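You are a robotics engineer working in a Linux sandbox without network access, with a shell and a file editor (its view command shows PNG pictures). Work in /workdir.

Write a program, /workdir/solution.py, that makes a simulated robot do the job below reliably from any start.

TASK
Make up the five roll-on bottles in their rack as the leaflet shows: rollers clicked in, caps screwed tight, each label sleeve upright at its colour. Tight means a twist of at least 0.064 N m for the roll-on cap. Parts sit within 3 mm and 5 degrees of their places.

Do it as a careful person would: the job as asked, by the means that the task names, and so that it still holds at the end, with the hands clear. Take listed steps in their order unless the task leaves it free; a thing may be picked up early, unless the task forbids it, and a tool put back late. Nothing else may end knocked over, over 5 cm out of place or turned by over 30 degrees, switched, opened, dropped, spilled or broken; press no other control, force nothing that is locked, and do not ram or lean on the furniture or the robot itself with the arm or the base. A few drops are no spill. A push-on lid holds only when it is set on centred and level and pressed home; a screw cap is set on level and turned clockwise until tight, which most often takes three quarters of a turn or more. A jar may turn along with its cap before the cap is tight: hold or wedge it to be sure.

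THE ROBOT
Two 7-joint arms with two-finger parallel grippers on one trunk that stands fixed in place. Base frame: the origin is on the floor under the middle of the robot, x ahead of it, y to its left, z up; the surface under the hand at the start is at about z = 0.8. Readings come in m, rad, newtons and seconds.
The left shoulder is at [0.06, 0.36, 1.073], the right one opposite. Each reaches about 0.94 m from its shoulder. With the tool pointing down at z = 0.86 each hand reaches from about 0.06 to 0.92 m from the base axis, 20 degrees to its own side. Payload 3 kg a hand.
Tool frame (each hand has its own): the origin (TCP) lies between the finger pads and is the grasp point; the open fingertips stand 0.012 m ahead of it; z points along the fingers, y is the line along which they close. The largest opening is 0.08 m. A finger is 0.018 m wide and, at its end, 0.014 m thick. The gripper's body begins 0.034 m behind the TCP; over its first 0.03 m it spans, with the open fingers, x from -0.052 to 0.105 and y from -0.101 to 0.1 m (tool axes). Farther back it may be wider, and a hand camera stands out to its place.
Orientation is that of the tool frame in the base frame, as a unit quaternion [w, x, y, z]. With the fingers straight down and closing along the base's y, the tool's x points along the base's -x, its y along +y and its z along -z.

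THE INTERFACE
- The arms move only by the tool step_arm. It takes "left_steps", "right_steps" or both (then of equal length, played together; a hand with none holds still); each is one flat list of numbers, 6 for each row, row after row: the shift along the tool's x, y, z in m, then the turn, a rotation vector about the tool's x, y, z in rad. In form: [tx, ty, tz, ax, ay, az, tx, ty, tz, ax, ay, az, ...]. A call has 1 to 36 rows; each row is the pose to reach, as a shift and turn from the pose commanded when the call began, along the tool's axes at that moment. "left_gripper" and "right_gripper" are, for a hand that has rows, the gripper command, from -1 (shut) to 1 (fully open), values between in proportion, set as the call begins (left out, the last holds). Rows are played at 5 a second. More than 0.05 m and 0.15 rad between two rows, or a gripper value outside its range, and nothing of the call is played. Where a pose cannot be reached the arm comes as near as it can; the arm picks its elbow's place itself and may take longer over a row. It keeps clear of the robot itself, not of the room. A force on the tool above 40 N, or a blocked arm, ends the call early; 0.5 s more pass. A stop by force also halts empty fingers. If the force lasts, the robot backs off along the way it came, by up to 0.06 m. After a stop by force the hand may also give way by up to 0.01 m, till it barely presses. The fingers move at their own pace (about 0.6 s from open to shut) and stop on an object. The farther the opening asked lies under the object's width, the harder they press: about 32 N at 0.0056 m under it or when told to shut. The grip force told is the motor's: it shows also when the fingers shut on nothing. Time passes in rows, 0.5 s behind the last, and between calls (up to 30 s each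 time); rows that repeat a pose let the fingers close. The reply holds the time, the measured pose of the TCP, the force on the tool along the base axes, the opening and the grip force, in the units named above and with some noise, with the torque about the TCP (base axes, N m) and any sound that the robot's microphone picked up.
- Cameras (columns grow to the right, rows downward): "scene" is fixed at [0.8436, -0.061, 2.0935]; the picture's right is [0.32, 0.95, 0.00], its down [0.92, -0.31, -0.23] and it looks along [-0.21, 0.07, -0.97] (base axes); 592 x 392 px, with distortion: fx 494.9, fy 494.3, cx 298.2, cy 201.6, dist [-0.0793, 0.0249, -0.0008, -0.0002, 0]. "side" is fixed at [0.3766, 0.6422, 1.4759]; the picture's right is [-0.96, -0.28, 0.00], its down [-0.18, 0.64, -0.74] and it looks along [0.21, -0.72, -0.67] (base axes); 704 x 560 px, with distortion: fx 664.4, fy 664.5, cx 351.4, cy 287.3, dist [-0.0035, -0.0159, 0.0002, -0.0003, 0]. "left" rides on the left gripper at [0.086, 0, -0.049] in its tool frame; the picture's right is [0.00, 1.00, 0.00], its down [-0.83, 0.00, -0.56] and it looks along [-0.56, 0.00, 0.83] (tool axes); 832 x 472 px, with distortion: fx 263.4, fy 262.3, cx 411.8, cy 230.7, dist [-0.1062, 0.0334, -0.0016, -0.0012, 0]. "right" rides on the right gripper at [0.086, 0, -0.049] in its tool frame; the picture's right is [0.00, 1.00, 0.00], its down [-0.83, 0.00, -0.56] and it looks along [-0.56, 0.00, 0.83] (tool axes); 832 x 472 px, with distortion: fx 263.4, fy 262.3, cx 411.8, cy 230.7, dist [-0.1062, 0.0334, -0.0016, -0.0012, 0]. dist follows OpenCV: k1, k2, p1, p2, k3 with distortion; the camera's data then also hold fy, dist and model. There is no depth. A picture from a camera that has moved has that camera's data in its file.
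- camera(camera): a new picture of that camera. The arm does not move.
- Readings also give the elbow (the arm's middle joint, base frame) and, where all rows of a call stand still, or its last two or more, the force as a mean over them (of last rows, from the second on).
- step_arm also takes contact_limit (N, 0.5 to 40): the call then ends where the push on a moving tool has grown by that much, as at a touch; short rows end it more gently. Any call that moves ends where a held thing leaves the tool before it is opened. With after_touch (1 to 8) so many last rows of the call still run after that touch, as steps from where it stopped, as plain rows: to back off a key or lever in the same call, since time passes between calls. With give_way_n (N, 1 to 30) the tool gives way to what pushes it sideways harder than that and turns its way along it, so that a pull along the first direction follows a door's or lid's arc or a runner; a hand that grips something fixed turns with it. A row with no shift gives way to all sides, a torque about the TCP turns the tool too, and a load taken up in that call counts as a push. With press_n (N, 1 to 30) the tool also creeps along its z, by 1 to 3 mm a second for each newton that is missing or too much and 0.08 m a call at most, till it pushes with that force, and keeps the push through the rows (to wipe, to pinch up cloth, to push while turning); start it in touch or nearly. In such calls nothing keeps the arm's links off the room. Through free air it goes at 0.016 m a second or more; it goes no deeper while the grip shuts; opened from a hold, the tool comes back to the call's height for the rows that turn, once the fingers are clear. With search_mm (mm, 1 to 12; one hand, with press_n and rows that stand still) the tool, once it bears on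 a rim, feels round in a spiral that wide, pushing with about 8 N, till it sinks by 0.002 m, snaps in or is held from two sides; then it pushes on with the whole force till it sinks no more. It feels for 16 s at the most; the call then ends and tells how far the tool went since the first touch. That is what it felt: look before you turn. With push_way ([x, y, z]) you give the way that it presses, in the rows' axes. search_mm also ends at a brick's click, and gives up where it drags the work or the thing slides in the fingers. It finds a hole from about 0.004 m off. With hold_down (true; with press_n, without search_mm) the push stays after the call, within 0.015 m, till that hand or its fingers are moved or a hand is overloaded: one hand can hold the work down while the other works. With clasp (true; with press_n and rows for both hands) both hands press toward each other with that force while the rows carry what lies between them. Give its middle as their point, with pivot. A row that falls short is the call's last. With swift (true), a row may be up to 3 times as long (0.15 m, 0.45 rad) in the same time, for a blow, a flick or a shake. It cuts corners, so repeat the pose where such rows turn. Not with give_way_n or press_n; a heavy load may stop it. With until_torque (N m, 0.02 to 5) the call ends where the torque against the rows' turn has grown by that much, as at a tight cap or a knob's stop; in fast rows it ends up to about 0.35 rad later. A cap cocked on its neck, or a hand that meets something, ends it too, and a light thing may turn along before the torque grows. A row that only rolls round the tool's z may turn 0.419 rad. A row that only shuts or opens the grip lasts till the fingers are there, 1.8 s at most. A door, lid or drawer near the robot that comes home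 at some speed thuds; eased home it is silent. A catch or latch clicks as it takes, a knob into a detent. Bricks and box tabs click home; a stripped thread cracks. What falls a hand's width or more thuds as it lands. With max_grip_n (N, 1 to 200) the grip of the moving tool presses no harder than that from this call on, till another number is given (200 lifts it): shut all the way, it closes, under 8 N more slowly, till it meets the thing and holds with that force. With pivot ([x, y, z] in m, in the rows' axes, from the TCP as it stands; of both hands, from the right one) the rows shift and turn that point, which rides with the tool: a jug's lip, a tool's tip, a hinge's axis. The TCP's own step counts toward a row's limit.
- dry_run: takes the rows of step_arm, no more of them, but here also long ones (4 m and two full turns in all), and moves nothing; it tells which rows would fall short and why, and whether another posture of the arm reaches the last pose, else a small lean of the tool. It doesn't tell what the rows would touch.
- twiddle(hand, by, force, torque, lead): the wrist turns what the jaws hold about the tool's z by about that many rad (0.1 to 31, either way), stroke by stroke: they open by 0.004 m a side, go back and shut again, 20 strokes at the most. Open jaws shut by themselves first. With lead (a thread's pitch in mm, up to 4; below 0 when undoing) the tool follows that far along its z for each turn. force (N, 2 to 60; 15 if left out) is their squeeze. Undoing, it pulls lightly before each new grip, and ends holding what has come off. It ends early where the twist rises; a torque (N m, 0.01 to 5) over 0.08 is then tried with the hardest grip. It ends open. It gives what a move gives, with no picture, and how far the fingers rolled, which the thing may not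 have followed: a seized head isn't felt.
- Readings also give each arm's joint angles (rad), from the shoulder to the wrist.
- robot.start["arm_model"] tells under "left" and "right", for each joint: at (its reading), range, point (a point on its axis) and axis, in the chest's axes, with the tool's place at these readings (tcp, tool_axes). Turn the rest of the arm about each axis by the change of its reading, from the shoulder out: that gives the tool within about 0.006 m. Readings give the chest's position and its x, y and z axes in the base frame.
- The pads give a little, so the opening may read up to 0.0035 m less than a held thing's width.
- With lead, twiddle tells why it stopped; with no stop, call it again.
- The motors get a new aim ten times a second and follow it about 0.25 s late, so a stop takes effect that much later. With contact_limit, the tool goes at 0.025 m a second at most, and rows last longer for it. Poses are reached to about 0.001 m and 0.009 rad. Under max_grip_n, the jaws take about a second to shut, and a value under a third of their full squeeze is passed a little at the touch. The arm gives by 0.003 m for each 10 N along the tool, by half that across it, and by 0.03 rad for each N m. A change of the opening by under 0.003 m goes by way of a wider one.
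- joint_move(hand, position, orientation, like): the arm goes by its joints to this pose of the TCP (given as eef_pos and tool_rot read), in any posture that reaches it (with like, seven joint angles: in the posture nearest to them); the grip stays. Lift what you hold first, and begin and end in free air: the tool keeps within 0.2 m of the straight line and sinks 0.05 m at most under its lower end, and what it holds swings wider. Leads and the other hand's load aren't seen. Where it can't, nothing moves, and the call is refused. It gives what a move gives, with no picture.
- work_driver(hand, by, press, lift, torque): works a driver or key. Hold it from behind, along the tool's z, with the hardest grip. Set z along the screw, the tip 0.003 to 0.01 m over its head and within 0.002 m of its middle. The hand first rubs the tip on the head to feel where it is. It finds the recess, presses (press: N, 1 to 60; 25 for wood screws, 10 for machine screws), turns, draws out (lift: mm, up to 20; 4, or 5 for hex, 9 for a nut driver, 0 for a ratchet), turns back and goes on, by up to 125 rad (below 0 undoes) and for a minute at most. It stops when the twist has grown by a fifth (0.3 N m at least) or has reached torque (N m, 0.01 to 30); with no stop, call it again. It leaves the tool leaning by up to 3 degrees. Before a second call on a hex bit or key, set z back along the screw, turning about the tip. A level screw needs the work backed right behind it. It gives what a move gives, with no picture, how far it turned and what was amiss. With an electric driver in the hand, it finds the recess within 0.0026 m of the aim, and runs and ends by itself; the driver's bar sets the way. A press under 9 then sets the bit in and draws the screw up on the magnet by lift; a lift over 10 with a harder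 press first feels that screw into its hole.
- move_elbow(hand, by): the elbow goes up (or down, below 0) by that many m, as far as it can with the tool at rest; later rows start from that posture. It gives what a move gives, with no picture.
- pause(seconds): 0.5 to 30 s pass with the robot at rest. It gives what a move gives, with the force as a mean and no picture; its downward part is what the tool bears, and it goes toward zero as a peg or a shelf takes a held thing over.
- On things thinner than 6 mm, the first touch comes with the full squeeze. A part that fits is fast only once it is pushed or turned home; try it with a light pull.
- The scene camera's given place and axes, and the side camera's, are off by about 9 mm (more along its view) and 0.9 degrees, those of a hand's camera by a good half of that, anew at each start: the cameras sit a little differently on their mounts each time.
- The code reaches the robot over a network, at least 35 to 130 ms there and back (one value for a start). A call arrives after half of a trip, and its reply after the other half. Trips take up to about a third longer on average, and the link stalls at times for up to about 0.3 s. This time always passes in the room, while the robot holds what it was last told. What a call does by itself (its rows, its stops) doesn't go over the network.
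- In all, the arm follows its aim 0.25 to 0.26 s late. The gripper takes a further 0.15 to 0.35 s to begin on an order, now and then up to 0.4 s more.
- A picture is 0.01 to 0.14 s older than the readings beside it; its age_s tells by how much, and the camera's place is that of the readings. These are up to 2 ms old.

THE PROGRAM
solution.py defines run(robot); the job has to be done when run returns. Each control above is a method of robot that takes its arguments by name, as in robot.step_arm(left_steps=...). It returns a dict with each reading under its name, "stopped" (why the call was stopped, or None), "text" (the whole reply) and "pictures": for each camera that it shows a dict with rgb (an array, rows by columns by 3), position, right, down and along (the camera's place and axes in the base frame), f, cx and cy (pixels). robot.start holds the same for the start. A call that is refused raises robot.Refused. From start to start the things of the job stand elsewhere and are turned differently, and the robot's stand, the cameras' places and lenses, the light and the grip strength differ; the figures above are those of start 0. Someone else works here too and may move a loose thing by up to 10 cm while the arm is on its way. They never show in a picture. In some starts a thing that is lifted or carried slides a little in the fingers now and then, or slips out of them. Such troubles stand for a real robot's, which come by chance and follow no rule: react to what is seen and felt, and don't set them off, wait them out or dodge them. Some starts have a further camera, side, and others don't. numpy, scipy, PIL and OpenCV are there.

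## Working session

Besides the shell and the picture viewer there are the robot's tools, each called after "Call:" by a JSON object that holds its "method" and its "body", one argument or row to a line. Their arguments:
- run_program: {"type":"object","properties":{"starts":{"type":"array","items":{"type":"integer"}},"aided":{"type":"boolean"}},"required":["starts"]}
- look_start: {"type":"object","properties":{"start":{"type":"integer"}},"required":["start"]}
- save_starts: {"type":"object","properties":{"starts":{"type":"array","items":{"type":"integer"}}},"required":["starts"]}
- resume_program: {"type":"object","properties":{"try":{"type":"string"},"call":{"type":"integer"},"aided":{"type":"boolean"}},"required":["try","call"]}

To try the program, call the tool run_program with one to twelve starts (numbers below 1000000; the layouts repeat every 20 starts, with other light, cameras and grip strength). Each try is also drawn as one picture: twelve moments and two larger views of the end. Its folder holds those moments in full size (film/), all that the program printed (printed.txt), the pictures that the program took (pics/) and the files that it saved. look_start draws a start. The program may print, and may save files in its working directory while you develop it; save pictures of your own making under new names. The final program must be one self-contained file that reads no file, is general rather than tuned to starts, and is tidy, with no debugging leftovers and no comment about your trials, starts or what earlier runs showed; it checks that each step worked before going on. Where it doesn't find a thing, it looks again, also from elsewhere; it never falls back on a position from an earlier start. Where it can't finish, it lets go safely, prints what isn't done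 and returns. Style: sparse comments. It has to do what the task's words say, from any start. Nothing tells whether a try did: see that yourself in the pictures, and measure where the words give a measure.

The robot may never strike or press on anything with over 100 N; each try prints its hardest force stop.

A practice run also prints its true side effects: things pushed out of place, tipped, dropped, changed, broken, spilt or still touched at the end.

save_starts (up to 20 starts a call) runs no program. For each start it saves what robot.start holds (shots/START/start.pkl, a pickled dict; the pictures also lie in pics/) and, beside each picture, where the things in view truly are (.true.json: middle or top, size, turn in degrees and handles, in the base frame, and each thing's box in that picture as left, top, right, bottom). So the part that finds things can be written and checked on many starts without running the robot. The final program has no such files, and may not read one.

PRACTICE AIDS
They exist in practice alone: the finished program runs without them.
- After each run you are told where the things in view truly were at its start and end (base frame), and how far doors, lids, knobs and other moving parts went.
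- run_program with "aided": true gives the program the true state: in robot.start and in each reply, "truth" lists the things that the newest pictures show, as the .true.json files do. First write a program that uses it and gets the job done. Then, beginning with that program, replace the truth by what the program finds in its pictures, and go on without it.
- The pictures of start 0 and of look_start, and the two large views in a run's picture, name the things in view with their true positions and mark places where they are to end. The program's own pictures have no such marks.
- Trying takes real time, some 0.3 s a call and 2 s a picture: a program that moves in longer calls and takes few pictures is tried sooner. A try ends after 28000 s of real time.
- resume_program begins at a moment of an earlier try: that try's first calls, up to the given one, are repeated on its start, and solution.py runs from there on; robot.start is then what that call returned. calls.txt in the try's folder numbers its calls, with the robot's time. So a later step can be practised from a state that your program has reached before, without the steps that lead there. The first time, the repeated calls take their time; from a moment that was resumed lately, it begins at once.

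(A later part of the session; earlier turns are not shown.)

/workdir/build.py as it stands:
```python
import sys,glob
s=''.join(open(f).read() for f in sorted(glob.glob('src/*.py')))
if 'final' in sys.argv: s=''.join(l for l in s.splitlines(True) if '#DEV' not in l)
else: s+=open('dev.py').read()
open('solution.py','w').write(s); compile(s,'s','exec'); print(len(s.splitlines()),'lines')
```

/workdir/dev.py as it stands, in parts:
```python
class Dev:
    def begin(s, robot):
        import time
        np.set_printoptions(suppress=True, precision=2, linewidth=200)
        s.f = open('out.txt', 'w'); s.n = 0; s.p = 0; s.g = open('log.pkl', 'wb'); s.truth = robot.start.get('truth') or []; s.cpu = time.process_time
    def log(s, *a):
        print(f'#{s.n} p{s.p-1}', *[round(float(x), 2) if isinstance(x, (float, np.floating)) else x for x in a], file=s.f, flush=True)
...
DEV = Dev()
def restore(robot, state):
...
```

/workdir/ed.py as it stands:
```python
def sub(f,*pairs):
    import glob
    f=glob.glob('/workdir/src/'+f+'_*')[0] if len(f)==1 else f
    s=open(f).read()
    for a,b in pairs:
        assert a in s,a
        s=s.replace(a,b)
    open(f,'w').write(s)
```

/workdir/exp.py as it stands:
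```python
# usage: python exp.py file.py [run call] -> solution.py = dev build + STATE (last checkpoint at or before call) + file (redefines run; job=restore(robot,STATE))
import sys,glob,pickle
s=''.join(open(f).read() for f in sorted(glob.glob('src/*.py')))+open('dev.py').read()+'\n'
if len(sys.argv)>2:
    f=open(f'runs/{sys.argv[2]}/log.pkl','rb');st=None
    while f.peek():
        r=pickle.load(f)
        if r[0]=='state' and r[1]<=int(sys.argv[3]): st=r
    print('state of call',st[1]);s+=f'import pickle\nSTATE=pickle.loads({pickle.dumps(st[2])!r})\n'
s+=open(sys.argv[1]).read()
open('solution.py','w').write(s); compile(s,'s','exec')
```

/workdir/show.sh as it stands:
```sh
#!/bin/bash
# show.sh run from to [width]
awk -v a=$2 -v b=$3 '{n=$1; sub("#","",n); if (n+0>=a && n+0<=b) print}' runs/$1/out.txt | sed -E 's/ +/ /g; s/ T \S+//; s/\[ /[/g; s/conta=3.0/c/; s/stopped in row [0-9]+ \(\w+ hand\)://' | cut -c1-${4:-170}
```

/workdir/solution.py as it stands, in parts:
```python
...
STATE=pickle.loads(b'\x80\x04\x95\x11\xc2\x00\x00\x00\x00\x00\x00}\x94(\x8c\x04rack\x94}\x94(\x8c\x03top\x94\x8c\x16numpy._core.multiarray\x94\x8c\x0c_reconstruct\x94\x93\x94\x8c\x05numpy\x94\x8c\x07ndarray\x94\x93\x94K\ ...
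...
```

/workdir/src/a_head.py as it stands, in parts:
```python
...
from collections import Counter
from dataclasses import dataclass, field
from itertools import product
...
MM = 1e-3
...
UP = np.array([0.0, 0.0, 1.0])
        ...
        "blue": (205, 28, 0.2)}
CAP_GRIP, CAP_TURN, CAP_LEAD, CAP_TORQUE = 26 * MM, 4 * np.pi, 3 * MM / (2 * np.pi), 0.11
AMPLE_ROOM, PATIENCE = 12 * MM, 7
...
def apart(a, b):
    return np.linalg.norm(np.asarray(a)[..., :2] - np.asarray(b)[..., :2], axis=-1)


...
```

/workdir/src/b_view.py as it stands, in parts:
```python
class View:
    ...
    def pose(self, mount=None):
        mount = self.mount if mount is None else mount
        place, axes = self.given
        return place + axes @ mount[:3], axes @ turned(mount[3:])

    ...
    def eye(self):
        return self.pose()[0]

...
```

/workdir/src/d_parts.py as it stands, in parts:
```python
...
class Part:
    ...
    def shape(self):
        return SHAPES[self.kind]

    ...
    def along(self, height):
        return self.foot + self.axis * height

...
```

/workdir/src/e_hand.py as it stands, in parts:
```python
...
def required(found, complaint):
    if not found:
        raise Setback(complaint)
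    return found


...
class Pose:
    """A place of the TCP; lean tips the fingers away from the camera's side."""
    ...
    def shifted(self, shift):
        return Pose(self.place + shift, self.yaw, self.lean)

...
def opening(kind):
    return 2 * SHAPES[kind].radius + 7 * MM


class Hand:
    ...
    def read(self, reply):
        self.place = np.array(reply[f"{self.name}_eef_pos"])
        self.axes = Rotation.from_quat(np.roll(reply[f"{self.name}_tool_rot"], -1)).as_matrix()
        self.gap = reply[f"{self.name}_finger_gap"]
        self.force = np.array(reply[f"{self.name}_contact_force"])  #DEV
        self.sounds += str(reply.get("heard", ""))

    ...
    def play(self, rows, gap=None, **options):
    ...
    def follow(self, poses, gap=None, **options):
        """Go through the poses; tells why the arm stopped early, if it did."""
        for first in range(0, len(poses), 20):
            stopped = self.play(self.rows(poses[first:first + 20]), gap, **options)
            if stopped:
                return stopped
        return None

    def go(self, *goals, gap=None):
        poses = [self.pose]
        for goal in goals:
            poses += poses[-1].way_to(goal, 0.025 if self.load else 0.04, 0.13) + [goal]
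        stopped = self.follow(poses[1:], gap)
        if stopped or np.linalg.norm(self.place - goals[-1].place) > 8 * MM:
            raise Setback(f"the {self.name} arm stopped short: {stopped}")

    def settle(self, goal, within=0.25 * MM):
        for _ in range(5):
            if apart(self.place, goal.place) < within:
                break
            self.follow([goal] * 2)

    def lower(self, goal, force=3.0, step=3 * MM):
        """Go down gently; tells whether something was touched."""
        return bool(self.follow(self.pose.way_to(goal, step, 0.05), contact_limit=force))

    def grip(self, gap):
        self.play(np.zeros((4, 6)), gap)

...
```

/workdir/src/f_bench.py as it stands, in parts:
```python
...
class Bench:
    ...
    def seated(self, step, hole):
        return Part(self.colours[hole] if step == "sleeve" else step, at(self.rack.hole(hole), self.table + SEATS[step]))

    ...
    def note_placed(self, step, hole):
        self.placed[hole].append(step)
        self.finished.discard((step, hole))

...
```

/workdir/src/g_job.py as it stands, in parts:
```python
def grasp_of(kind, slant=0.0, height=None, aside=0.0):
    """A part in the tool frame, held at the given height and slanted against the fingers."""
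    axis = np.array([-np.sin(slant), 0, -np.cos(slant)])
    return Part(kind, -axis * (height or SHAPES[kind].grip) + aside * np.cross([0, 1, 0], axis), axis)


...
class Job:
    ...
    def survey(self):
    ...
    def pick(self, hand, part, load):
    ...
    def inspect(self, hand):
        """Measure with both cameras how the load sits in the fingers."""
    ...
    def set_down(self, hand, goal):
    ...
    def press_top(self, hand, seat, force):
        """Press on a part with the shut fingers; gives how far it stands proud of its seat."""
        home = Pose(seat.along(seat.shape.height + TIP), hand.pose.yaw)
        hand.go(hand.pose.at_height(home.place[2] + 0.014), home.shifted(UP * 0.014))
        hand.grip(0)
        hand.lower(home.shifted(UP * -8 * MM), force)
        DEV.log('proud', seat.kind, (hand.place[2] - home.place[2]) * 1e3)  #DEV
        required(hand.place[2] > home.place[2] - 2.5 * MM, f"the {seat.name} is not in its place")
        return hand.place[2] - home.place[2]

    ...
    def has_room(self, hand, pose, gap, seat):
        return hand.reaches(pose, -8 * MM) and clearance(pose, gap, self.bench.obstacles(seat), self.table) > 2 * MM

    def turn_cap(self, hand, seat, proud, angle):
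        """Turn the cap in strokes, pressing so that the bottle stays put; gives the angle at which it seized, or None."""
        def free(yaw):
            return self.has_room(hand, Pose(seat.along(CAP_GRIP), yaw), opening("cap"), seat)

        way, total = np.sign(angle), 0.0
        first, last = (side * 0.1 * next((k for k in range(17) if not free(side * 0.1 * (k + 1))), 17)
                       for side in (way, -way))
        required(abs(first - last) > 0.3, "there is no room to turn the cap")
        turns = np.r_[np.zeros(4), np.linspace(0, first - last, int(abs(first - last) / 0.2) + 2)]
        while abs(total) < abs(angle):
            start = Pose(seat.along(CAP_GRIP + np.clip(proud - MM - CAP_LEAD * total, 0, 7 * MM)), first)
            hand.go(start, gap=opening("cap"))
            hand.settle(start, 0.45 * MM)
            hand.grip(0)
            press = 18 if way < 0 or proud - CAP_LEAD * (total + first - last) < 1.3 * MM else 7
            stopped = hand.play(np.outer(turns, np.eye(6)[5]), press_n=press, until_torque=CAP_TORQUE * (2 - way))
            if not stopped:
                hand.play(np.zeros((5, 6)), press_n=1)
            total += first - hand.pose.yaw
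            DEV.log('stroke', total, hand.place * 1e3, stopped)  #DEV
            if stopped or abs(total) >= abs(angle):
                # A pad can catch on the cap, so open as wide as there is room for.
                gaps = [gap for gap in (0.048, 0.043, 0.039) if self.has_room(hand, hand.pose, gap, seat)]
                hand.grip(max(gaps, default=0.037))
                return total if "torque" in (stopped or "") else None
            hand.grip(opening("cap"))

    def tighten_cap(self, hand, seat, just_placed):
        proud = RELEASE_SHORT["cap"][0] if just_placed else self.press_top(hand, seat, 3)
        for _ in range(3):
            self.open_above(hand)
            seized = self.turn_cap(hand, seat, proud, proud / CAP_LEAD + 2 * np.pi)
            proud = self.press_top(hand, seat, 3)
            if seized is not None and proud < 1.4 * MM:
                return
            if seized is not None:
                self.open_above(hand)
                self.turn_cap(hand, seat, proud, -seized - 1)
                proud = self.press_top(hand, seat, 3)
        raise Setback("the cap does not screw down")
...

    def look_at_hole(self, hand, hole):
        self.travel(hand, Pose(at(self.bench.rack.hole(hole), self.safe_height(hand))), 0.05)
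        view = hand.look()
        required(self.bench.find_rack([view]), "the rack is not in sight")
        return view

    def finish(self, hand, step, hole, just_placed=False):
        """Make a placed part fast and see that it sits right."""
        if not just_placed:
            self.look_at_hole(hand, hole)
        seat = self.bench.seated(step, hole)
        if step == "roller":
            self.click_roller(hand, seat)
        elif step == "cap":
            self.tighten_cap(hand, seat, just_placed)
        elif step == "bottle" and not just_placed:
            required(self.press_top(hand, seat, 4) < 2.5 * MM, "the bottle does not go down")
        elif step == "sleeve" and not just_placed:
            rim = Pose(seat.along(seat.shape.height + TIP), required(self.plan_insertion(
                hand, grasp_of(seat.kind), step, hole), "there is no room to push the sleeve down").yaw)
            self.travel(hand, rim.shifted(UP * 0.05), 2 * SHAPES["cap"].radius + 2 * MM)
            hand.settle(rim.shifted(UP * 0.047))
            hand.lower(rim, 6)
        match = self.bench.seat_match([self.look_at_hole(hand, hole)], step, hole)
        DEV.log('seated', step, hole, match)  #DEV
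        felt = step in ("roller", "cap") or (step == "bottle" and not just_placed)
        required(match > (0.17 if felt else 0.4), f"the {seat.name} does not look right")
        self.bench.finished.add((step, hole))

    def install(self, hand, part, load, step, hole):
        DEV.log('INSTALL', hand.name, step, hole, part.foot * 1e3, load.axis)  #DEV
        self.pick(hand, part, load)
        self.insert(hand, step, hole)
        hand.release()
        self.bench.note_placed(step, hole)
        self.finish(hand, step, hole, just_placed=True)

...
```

```bash
cd /workdir && ./show.sh 018_start41 0 50 330 | sed -E 's/sert\[[^]]*\] y\S+ t[0-9]+//; s/the torque grew.*measured one/TORQUE/'
```

```text
 1 t534 l [735.9 200.4 887.1] -1.63 0.01 F [-1.8 0.6 1.3] g36.7 ttle[2 0 -44] y-134 t5
 2 t536 l [736.1 200.4 886.7] -1.63 0.01 F [0.2 0.3 0.2] g37.0 ttle[0 0 -45] y-134 t0
 3 t537 l [735. 201.6 921.1] -1.63 -0.00 F [-1.2 -0.8 -0.5] g37.0 ttle[1 -2 -79] y-134 t0
 4 t539 l [735. 201.7 921.1] -1.63 -0.00 F [-0.4 -0.2 -0.1] g0.1 ttle[1 -2 -79] y-134 t0
 5 t541 l [735. 200.5 908.8] -1.63 -0.00 F [-0.4 -0.7 0.3] g0.1 conta=3  CONTACT ttle[1 -1 -67] y-134 t0
#5 p-1 proud cap 0.7
 6 t542 l [734.6 200.8 913. ] -1.63 -0.00 F [-0.4 0.4 0. ] g0.1 ttle[1 -1 -71] y-134 t0
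 7 t544 l [734.6 200.8 913. ] -1.63 -0.00 F [0.1 -0.6 0. ] g30.8 ttle[1 -1 -71] y-134 t0
 8 t545 l [734.5 198.8 892.2] -1.70 -0.00 F [0. 0. 0.7] g30.8 ttle[1 1 -50] y-134 t0
 9 t546 l [735.6 201.5 890.8] -1.70 -0.00 F [-0.1 -0.4 0.2] g30.8 ttle[0 -2 -49] y-134 t0
 10 t546 l [734.7 200.9 888.7] -1.70 -0.00 F [0.5 -0.4 0.1] g30.8 ttle[1 -1 -47] y-134 t0
 11 t548 l [734.8 200.8 888.8] -1.71 0.00 F [0.8 0.8 -0.2] g22.8 ttle[0 -1 -47] y-134 t1
 12 t553 l [736.5 199.9 888.6] 1.50 -0.00 F [-2.6 1.3 19.6] g22.7 press=18 until=0.33 ttle[-1 0 -47] y-99 t0
 13 t555 l [735. 200.1 889. ] 1.50 -0.00 F [-0.2 -0.5 0.8] g22.7 press=1 ttle[0 0 -47] y-99 t0
#13 p-1 stroke -3.2 [735. 200.1 889. ] None
 14 t556 l [735. 200.1 888.9] 1.50 -0.00 F [-0.6 0.1 -0.1] g47.8 ttle[-5 2 -47] y-100 t0 MOVED bottle rack[0.719, 0.102, 0.814] y-92 t0 MOVED roll-on bottle[0.729, 0.152, 0.842] y99 t0 MOVED roll-on bottle[0.727, 0.102, 0.842] y-48 t0 MOVED roller in
 15 t560 l [734.8 201.6 923.2] -0.00 0.00 F [-0.1 -0.2 0.4] g49.7 ttle[-5 0 -81] y-100 t0
#16 p0 rack [-2.95 0.78 0. ] 1.22
 17 t562 l [730.5 201.5 922.4] -0.00 -0.01 F [-0.3 0.4 0.2] g49.7 ttle[-1 1 -80] y-100 t0
 18 t563 l [731. 202. 922.1] 0.00 0.00 F [-0.6 0.4 0.5] g0.0 ttle[-1 0 -80] y-100 t0
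 19 t565 l [730.2 201.2 910.1] 0.00 0.00 F [0.1 -0.8 1.3] g0.0 conta=3  CONTACT ttle[0 1 -68] y-100 t0
#19 p0 proud cap 2.0
 20 t566 l [730.2 201. 914.8] -0.00 -0.01 F [-0.4 0.3 -0.1] g0.0 ttle[0 1 -73] y-100 t0
 21 t568 l [729.6 200.9 914.6] -0.00 -0.01 F [0. -0.3 0.1] g31.3 ttle[0 1 -73] y-100 t0
 22 t571 l [729.8 202.4 891.1] 1.50 0.00 F [-0.9 0.1 0.6] g31.3 ttle[0 0 -49] y-100 t0
 23 t572 l [730.4 201.7 891.2] 1.50 -0.00 F [-0.3 -0.7 0.1] g31.3 ttle[0 0 -49] y-100 t0
 24 t573 l [730.5 201.6 891.3] 1.50 -0.00 F [0.1 -0.1 -0.4] g31.3 ttle[-1 0 -49] y-100 t0
 25 t574 l [729. 201.8 891.2] 1.49 0.00 F [-0.3 -0.4 -0.1] g31.3 ttle[1 0 -49] y-100 t0
 26 t575 l [729.4 201.4 890.9] 1.50 -0.00 F [0.6 0.8 -0.7] g31.3 ttle[1 1 -49] y-100 t0
 27 t576 l [730.5 202.1 890.2] 1.50 -0.00 F [0.3 -0.1 0.9] g31.3 ttle[-1 0 -48] y-100 t0
 28 t577 l [730.5 202.1 890.3] 1.50 -0.00 F [-0.4 -0.5 -0.3] g22.7 ttle[-1 0 -48] y-100 t0
 29 t582 l [732.1 200.8 888.1] -1.13 0.01 F [0.3 1.3 1.6] g22.7 press=18 until=0.11  TORQUE ttle[-1 1 -46] y-102 t2
#29 p0 stroke 2.63 [732.1 200.8 888.1]  TORQUE
 30 t584 l [732.5 200.8 887.3] -1.13 0.01 F [-0.1 -0.7 0. ] g47.8 ttle[-3 1 -45] y-103 t0
 31 t585 l [731. 202.4 922.5] -1.13 -0.00 F [-0.6 -0.8 -0.1] g47.8 ttle[-1 0 -81] y-103 t0
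 32 t587 l [731. 202.4 922.5] -1.13 -0.00 F [-0.1 -0.1 0.3] g0.0 ttle[-1 0 -81] y-103 t0
 33 t589 l [729.9 201.4 908.8] -1.13 -0.00 F [0.5 0.8 1.6] g0.0 conta=3  CONTACT ttle[0 1 -67] y-103 t0
#33 p0 proud cap 0.7
 34 t592 l [729.8 201.8 922.7] 0.00 -0.00 F [0.4 0.2 0.2] g49.5 ttle[0 0 -81] y-103 t0
#35 p1 rack [0.44 -0.25 0. ] -0.09
#35 p1 seated cap 0 0.88
 36 t593 l [726.7 152.4 921.7] -0.00 -0.00 F [0. -0.8 -0.4] g49.5 ttle[2 0 -80] y99 t0 
#37 p2 rack [0.2 0.2 0. ] 0.02
 38 t595 l [728.8 151.8 918.7] 0.00 0.00 F [0.9 -0.1 0.4] g49.5 ttle[0 0 -77] y99 t0 
 39 t597 l [729.4 152. 919.7] -0.00 0.00 F [0.1 -0.1 0. ] g0.0 ttle[0 0 -78] y99 t0 
 40 t600 l [731.7 150.7 904.3] 0.00 0.01 F [0.3 0.5 0.8] g0.0 conta=12  CONTACT ttle[-3 0 -62] y99 t0 
#40 p2 proud roller 0.2
 41 t601 l [729.1 151.8 917.2] -0.00 -0.01 F [0. 0.2 1. ] g0.0 ttle[0 -1 -75] y99 t0 
 42 t602 l [729.1 151.9 917.2] -0.00 -0.01 F [0.3 0.3 0.5] g0.0 ttle[0 -1 -75] y99 t0 
 43 t604 l [729.6 151.2 903.8] -0.00 0.01 F [-0.8 0.2 13.7] g0.0 conta=22 ttle[0 0 -62] y99 t1 
#43 p2 proud roller -0.3
 44 t606 l [727. 152.9 914.2] 0.00 -0.01 F [0. -0.1 -0.3] g49.9 ttle[2 -2 -72] y99 t0 
```

```bash
cd /workdir && cat >> ed.py <<'EOF'

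def cut(f,a,b,new):
    import glob
    f=glob.glob('/workdir/src/'+f+'_*')[0]
    s=open(f).read(); i=s.index(a); j=s.index(b,i) if b else len(s)
    open(f,'w').write(s[:i]+new+s[j:])
EOF
python - <<'EOF'
from ed import sub,cut
sub('a',("from dataclasses","from contextlib import suppress\nfrom dataclasses"),
("CAP_GRIP, CAP_TURN, CAP_LEAD, CAP_TORQUE = 26 * MM, 4 * np.pi,","CAP_GRIP, CAP_TRAVEL, CAP_LEAD, CAP_TORQUE = 26 * MM, 7 * MM,"))
sub('e',('''        stopped = self.follow(poses[1:], gap)
''','''        stopped = self.follow(poses[1:], gap)
        if not stopped and 5 * MM < np.linalg.norm(self.place - goals[-1].place) < 0.03:
            stopped = self.follow([goals[-1]] * 2)
'''))
cut('g','    def turn_cap(','    def look_at_hole(','''    def turn_cap(self, hand, seat, proud, angle):
        """Turn the cap in strokes, pressing so that the bottle stays put; tells whether the twist rose."""
        def free(yaw):
            return self.has_room(hand, Pose(seat.along(CAP_GRIP), yaw), opening("cap"), seat)

        way, total, stopped = np.sign(angle), 0.0, None
        first, last = (side * 0.1 * next((k for k in range(17) if not free(side * 0.1 * (k + 1))), 17)
                       for side in (way, -way))
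        required(abs(first - last) > 0.3, "there is no room to turn the cap")
        turns = np.r_[np.zeros(4), np.linspace(0, first - last, int(abs(first - last) / 0.2) + 2)]
        while abs(total) < abs(angle) and not stopped:
            start = Pose(seat.along(CAP_GRIP + np.clip(proud - MM - CAP_LEAD * total, 0, CAP_TRAVEL)), first)
            if abs(hand.gap - opening("cap")) > 2 * MM:
                hand.grip(opening("cap"))
            if hand.place[2] > start.place[2] + 8 * MM:
                required(not hand.lower(Pose(start.place, hand.pose.yaw)), "the fingers miss the cap")
            hand.go(start)
            hand.settle(start, 0.45 * MM)
            hand.grip(0)
            required(hand.gap > seat.shape.radius * 1.7, "the cap is not on its bottle")
            press = 18 if way < 0 or proud - CAP_LEAD * (total + first - last) < 1.3 * MM else 7
            stopped = hand.play(np.outer(turns, np.eye(6)[5]), press_n=press, until_torque=CAP_TORQUE * (2 - way))
            if not stopped:
                hand.play(np.zeros((5, 6)), press_n=1)
            total += first - hand.pose.yaw
            DEV.log('stroke', total, hand.place * 1e3, stopped)  #DEV
        # A pad can catch on the cap, so open as wide as there is room for and give it time to come free.
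        gaps = [gap for gap in (0.048, 0.043, 0.039) if self.has_room(hand, hand.pose, gap, seat)]
        hand.play(np.zeros((10, 6)), max(gaps, default=0.037))
        return "torque" in (stopped or "")

    def tighten_cap(self, hand, hole, just_placed):
        seat = self.bench.seated("cap", hole)
        proud = CAP_TRAVEL if just_placed else self.press_top(hand, seat, 3)
        if not just_placed:
            self.look_at_hole(hand, hole)
            if proud > 1.4 * MM:
                self.turn_cap(hand, seat, proud, min(proud - CAP_TRAVEL, 0) / CAP_LEAD - 2)
                self.look_at_hole(hand, hole)
                seat, proud = self.bench.seated("cap", hole), CAP_TRAVEL
        required(self.turn_cap(hand, seat, proud, proud / CAP_LEAD + 2 * np.pi), "the cap does not come tight")
        required(self.press_top(hand, seat, 3) < 1.4 * MM, "the cap has seized before it is down")

''')
sub('g',("self.tighten_cap(hand, seat, just_placed)","self.tighten_cap(hand, hole, just_placed)"),
("hand.lower(home.shifted(UP * -8 * MM), force)","hand.lower(home.shifted(UP * -(6 + force) * MM), force)"))
EOF
cat > tmp/e1.py <<'EOF'
def run(robot):
    DEV.begin(robot); job=restore(robot,STATE); h,o=job.hands; b=job.bench
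    b.loose=[p for p in b.loose if apart(p.foot,[.685,-.108])>.01]; b.note_placed('cap',0)
    h.grip(.045); h.grip(.031)
    job.turn_cap(h,b.seated('cap',0),.0007,-2)
    job.finish(h,'cap',0)
    job.finish(h,'roller',1)
    for kind,hand in(('cap',o),('green',h)):
        part=next(p for p in b.loose if p.kind==kind); goal=Part(kind,part.foot.copy())
        job.pick(hand,part,grasp_of(kind,0.2)); hand.load=grasp_of(kind); job.inspect(hand); job.set_down(hand,goal)
    part=next(p for p in b.loose if p.kind=='purple')
    job.install(h,part,grasp_of('purple'),'sleeve',0); job.finish(h,'sleeve',0)
    b.placed[0].pop();b.placed[3].pop();b.placed[2].append('cap')
    job.survey()
EOF
python exp.py tmp/e1.py 016_start41 342
```

```text
state of call 291
```

Call:
{"method": "resume_program", "body": {
  "try": "016_start41",
  "call": 342,
  "aided": true
}}

```text
start 41: the program ran to its end; ended at 903 s after 204 calls; force stops 0; side effects: none; picture: runs/019_start41/film.png
truly, at the start (base frame, m): bottle rack middle [0.722, 0.103, 0.814], turned -93.0 degrees; roll-on bottle middle [0.565, 0.326, 0.834], turned 81.0 degrees; purple label sleeve middle [0.616, 0.046, 0.813], turned 71.0 degrees; roll-on bottle middle [0.552, 0.405, 0.834], turned 63.0 degrees; green label sleeve middle [0.59, 0.27, 0.813], turned 176.0 degrees; roll-on bottle middle [0.623, 0.346, 0.834], turned -91.0 degrees; yellow label sleeve middle [0.624, -0.013, 0.813], turned -107.0 degrees; roll-on bottle middle [0.683, 0.273, 0.834], turned -56.0 degrees; pink label sleeve middle [0.62, 0.126, 0.813], turned -7.0 degrees; roll-on bottle middle [0.713, 0.391, 0.834], turned -126.0 degrees; blue label sleeve middle [0.641, 0.198, 0.813], turned 129.0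 degrees; roller insert middle [0.56, 0.45, 0.812], turned -98.0 degrees; roll-on cap middle [0.547, -0.05, 0.816], turned 79.0 degrees; roller insert middle [0.565, -0.091, 0.812], turned 70.0 degrees; roll-on cap middle [0.643, -0.306, 0.816], turned 115.0 degrees; roller insert middle [0.68, -0.06, 0.812], turned 76.0 degrees
truly, at the end (base frame, m): bottle rack middle [0.724, 0.101, 0.814], turned -94.0 degrees; roll-on bottle middle [0.725, 0.0, 0.842], turned 120.0 degrees; purple label sleeve middle [0.739, 0.2, 0.841], turned 133.0 degrees; roll-on bottle middle [0.735, 0.15, 0.842], turned 97.0 degrees; green label sleeve middle [0.591, 0.271, 0.813], turned 170.0 degrees; roll-on bottle middle [0.732, 0.1, 0.842], turned -50.0 degrees; yellow label sleeve middle [0.624, -0.013, 0.813], turned -107.0 degrees; roll-on bottle middle [0.728, 0.05, 0.842], turned -15.0 degrees; pink label sleeve middle [0.62, 0.126, 0.813], turned -7.0 degrees; roll-on bottle middle [0.739, 0.2, 0.842], turned -90.0 degrees; blue label sleeve middle [0.641, 0.198, 0.813], turned 129.0 degrees; roll-on cap middle [0.547, -0.05, 0.816], turned 79.0 degrees; roller insert middle [0.725, 0.0, 0.88], turned 100.0 degrees; roll-on cap middle [0.643, -0.306, 0.816], turned 115.0 degrees; roller insert middle [0.735, 0.15, 0.88], turned 21.0 degrees; roll-on cap middle [0.6, -0.133, 0.816], turned 55.0 degrees
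```

```bash
cd /workdir && grep "^#" runs/019_start41/out.txt | grep -v -E " found | rack " | sed -E 's/ +/ /g' | cut -c1-130
```

```text
#10 p-1 stroke -3.2 [735.1 200.7 891.4] None
#16 p0 proud cap 1.9
#26 p1 stroke -3.2 [736.1 200.5 891.5] None
#32 p1 stroke -6.4 [736.6 200.4 893.2] None
#43 p1 stroke -9.61 [737. 200.1 894.4] None
#52 p1 stroke -12.81 [736.9 199.6 893.6] None
#66 p2 stroke 3.2 [737.7 200.6 895.1] None
#77 p2 stroke 6.39 [737.5 200.1 893.4] None
#83 p2 stroke 9.59 [737.3 200.5 891. ] None
#90 p2 stroke 12.79 [737.4 200. 888.7] None
#96 p2 stroke 12.96 [739.4 199.8 889.8] stopped in row 8 (left hand): the torque grew by the amount asked; the commanded pose is n
#100 p2 proud cap 0.7
#102 p3 seated cap 0 0.86
#107 p4 proud roller 0.2
#110 p4 proud roller 0.1
#112 p5 seated roller 1 0.86
#115 p6 sight cap [ 599.92 -133.83 800.1 ] [0.24 0.2 0. ] 1.15
#119 p7 sight cap [ 601.48 -133.54 800.1 ] [1.56 0.29 0. ] 1.04
#122 p7 load [ 4.53 -0. 24.08] [-0.2 0. -0.98] 23.1
#127 p9 INSPECT [ 0. 0. 24.] [-0. 0. -1.] [ 5.76 -0.32 23.4 ] [-0.2 0. -0.98] 0.57 0.92
#132 p10 held cap -0.2 0.96 23.1
#137 p11 sight green [590.33 270.25 800.1 ] [0.18 0.1 0. ] 1.14
#142 p12 sight green [590.95 270.09 800.1 ] [ 0.62 -0.17 0. ] 1.01
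#148 p12 load [ 4.74 -0. 23.32] [-0.2 0. -0.98] 28.6
#153 p14 INSPECT [ 0. 0. 24.] [-0. 0. -1.] [ 5.2 0.03 22.83] [-0.21 -0. -0.98] 0.55 1.08
#159 p15 held green -0.06 0.95 28.0
#161 p15 INSTALL left sleeve 0 [615.76 46.14 800.1 ] [-0. 0. -1.]
#163 p16 sight purple [616.42 46.12 800.1 ] [ 0.67 -0.01 0. ] 1.12
#167 p17 sight purple [616.48 45.9 800.1 ] [ 0.06 -0.23 0. ] 1.11
#170 p17 load [ 0.32 -0. 23.8 ] [-0. 0. -1.] 28.4
#172 p18 held purple 0.42 0.94 28.4
#174 p18 short -0.5
#177 p19 seated sleeve 0 0.79
#187 p21 seated sleeve 0 0.74
#204 p29 FELL IN 0 sleeve
#204 p29 LEFT RACK 2 ['bottle', 'roller', 'cap']
#204 p29 FELL IN 3 roller
```

```bash
cd /workdir && python build.py && python lint.py; cp -r src src_v2
```

```text
1442 lines
unused globals {'SLEEVE', 'run', 'hole', 'restore'}
unused attrs {'cpu', '__init__'}
unknown attrs set()
long lines [138, 139, 273, 365, 743, 800, 1408, 1410, 1416, 1419, 1420, 1424, 1425, 1426, 1427, 1428, 1437, 1439]
```

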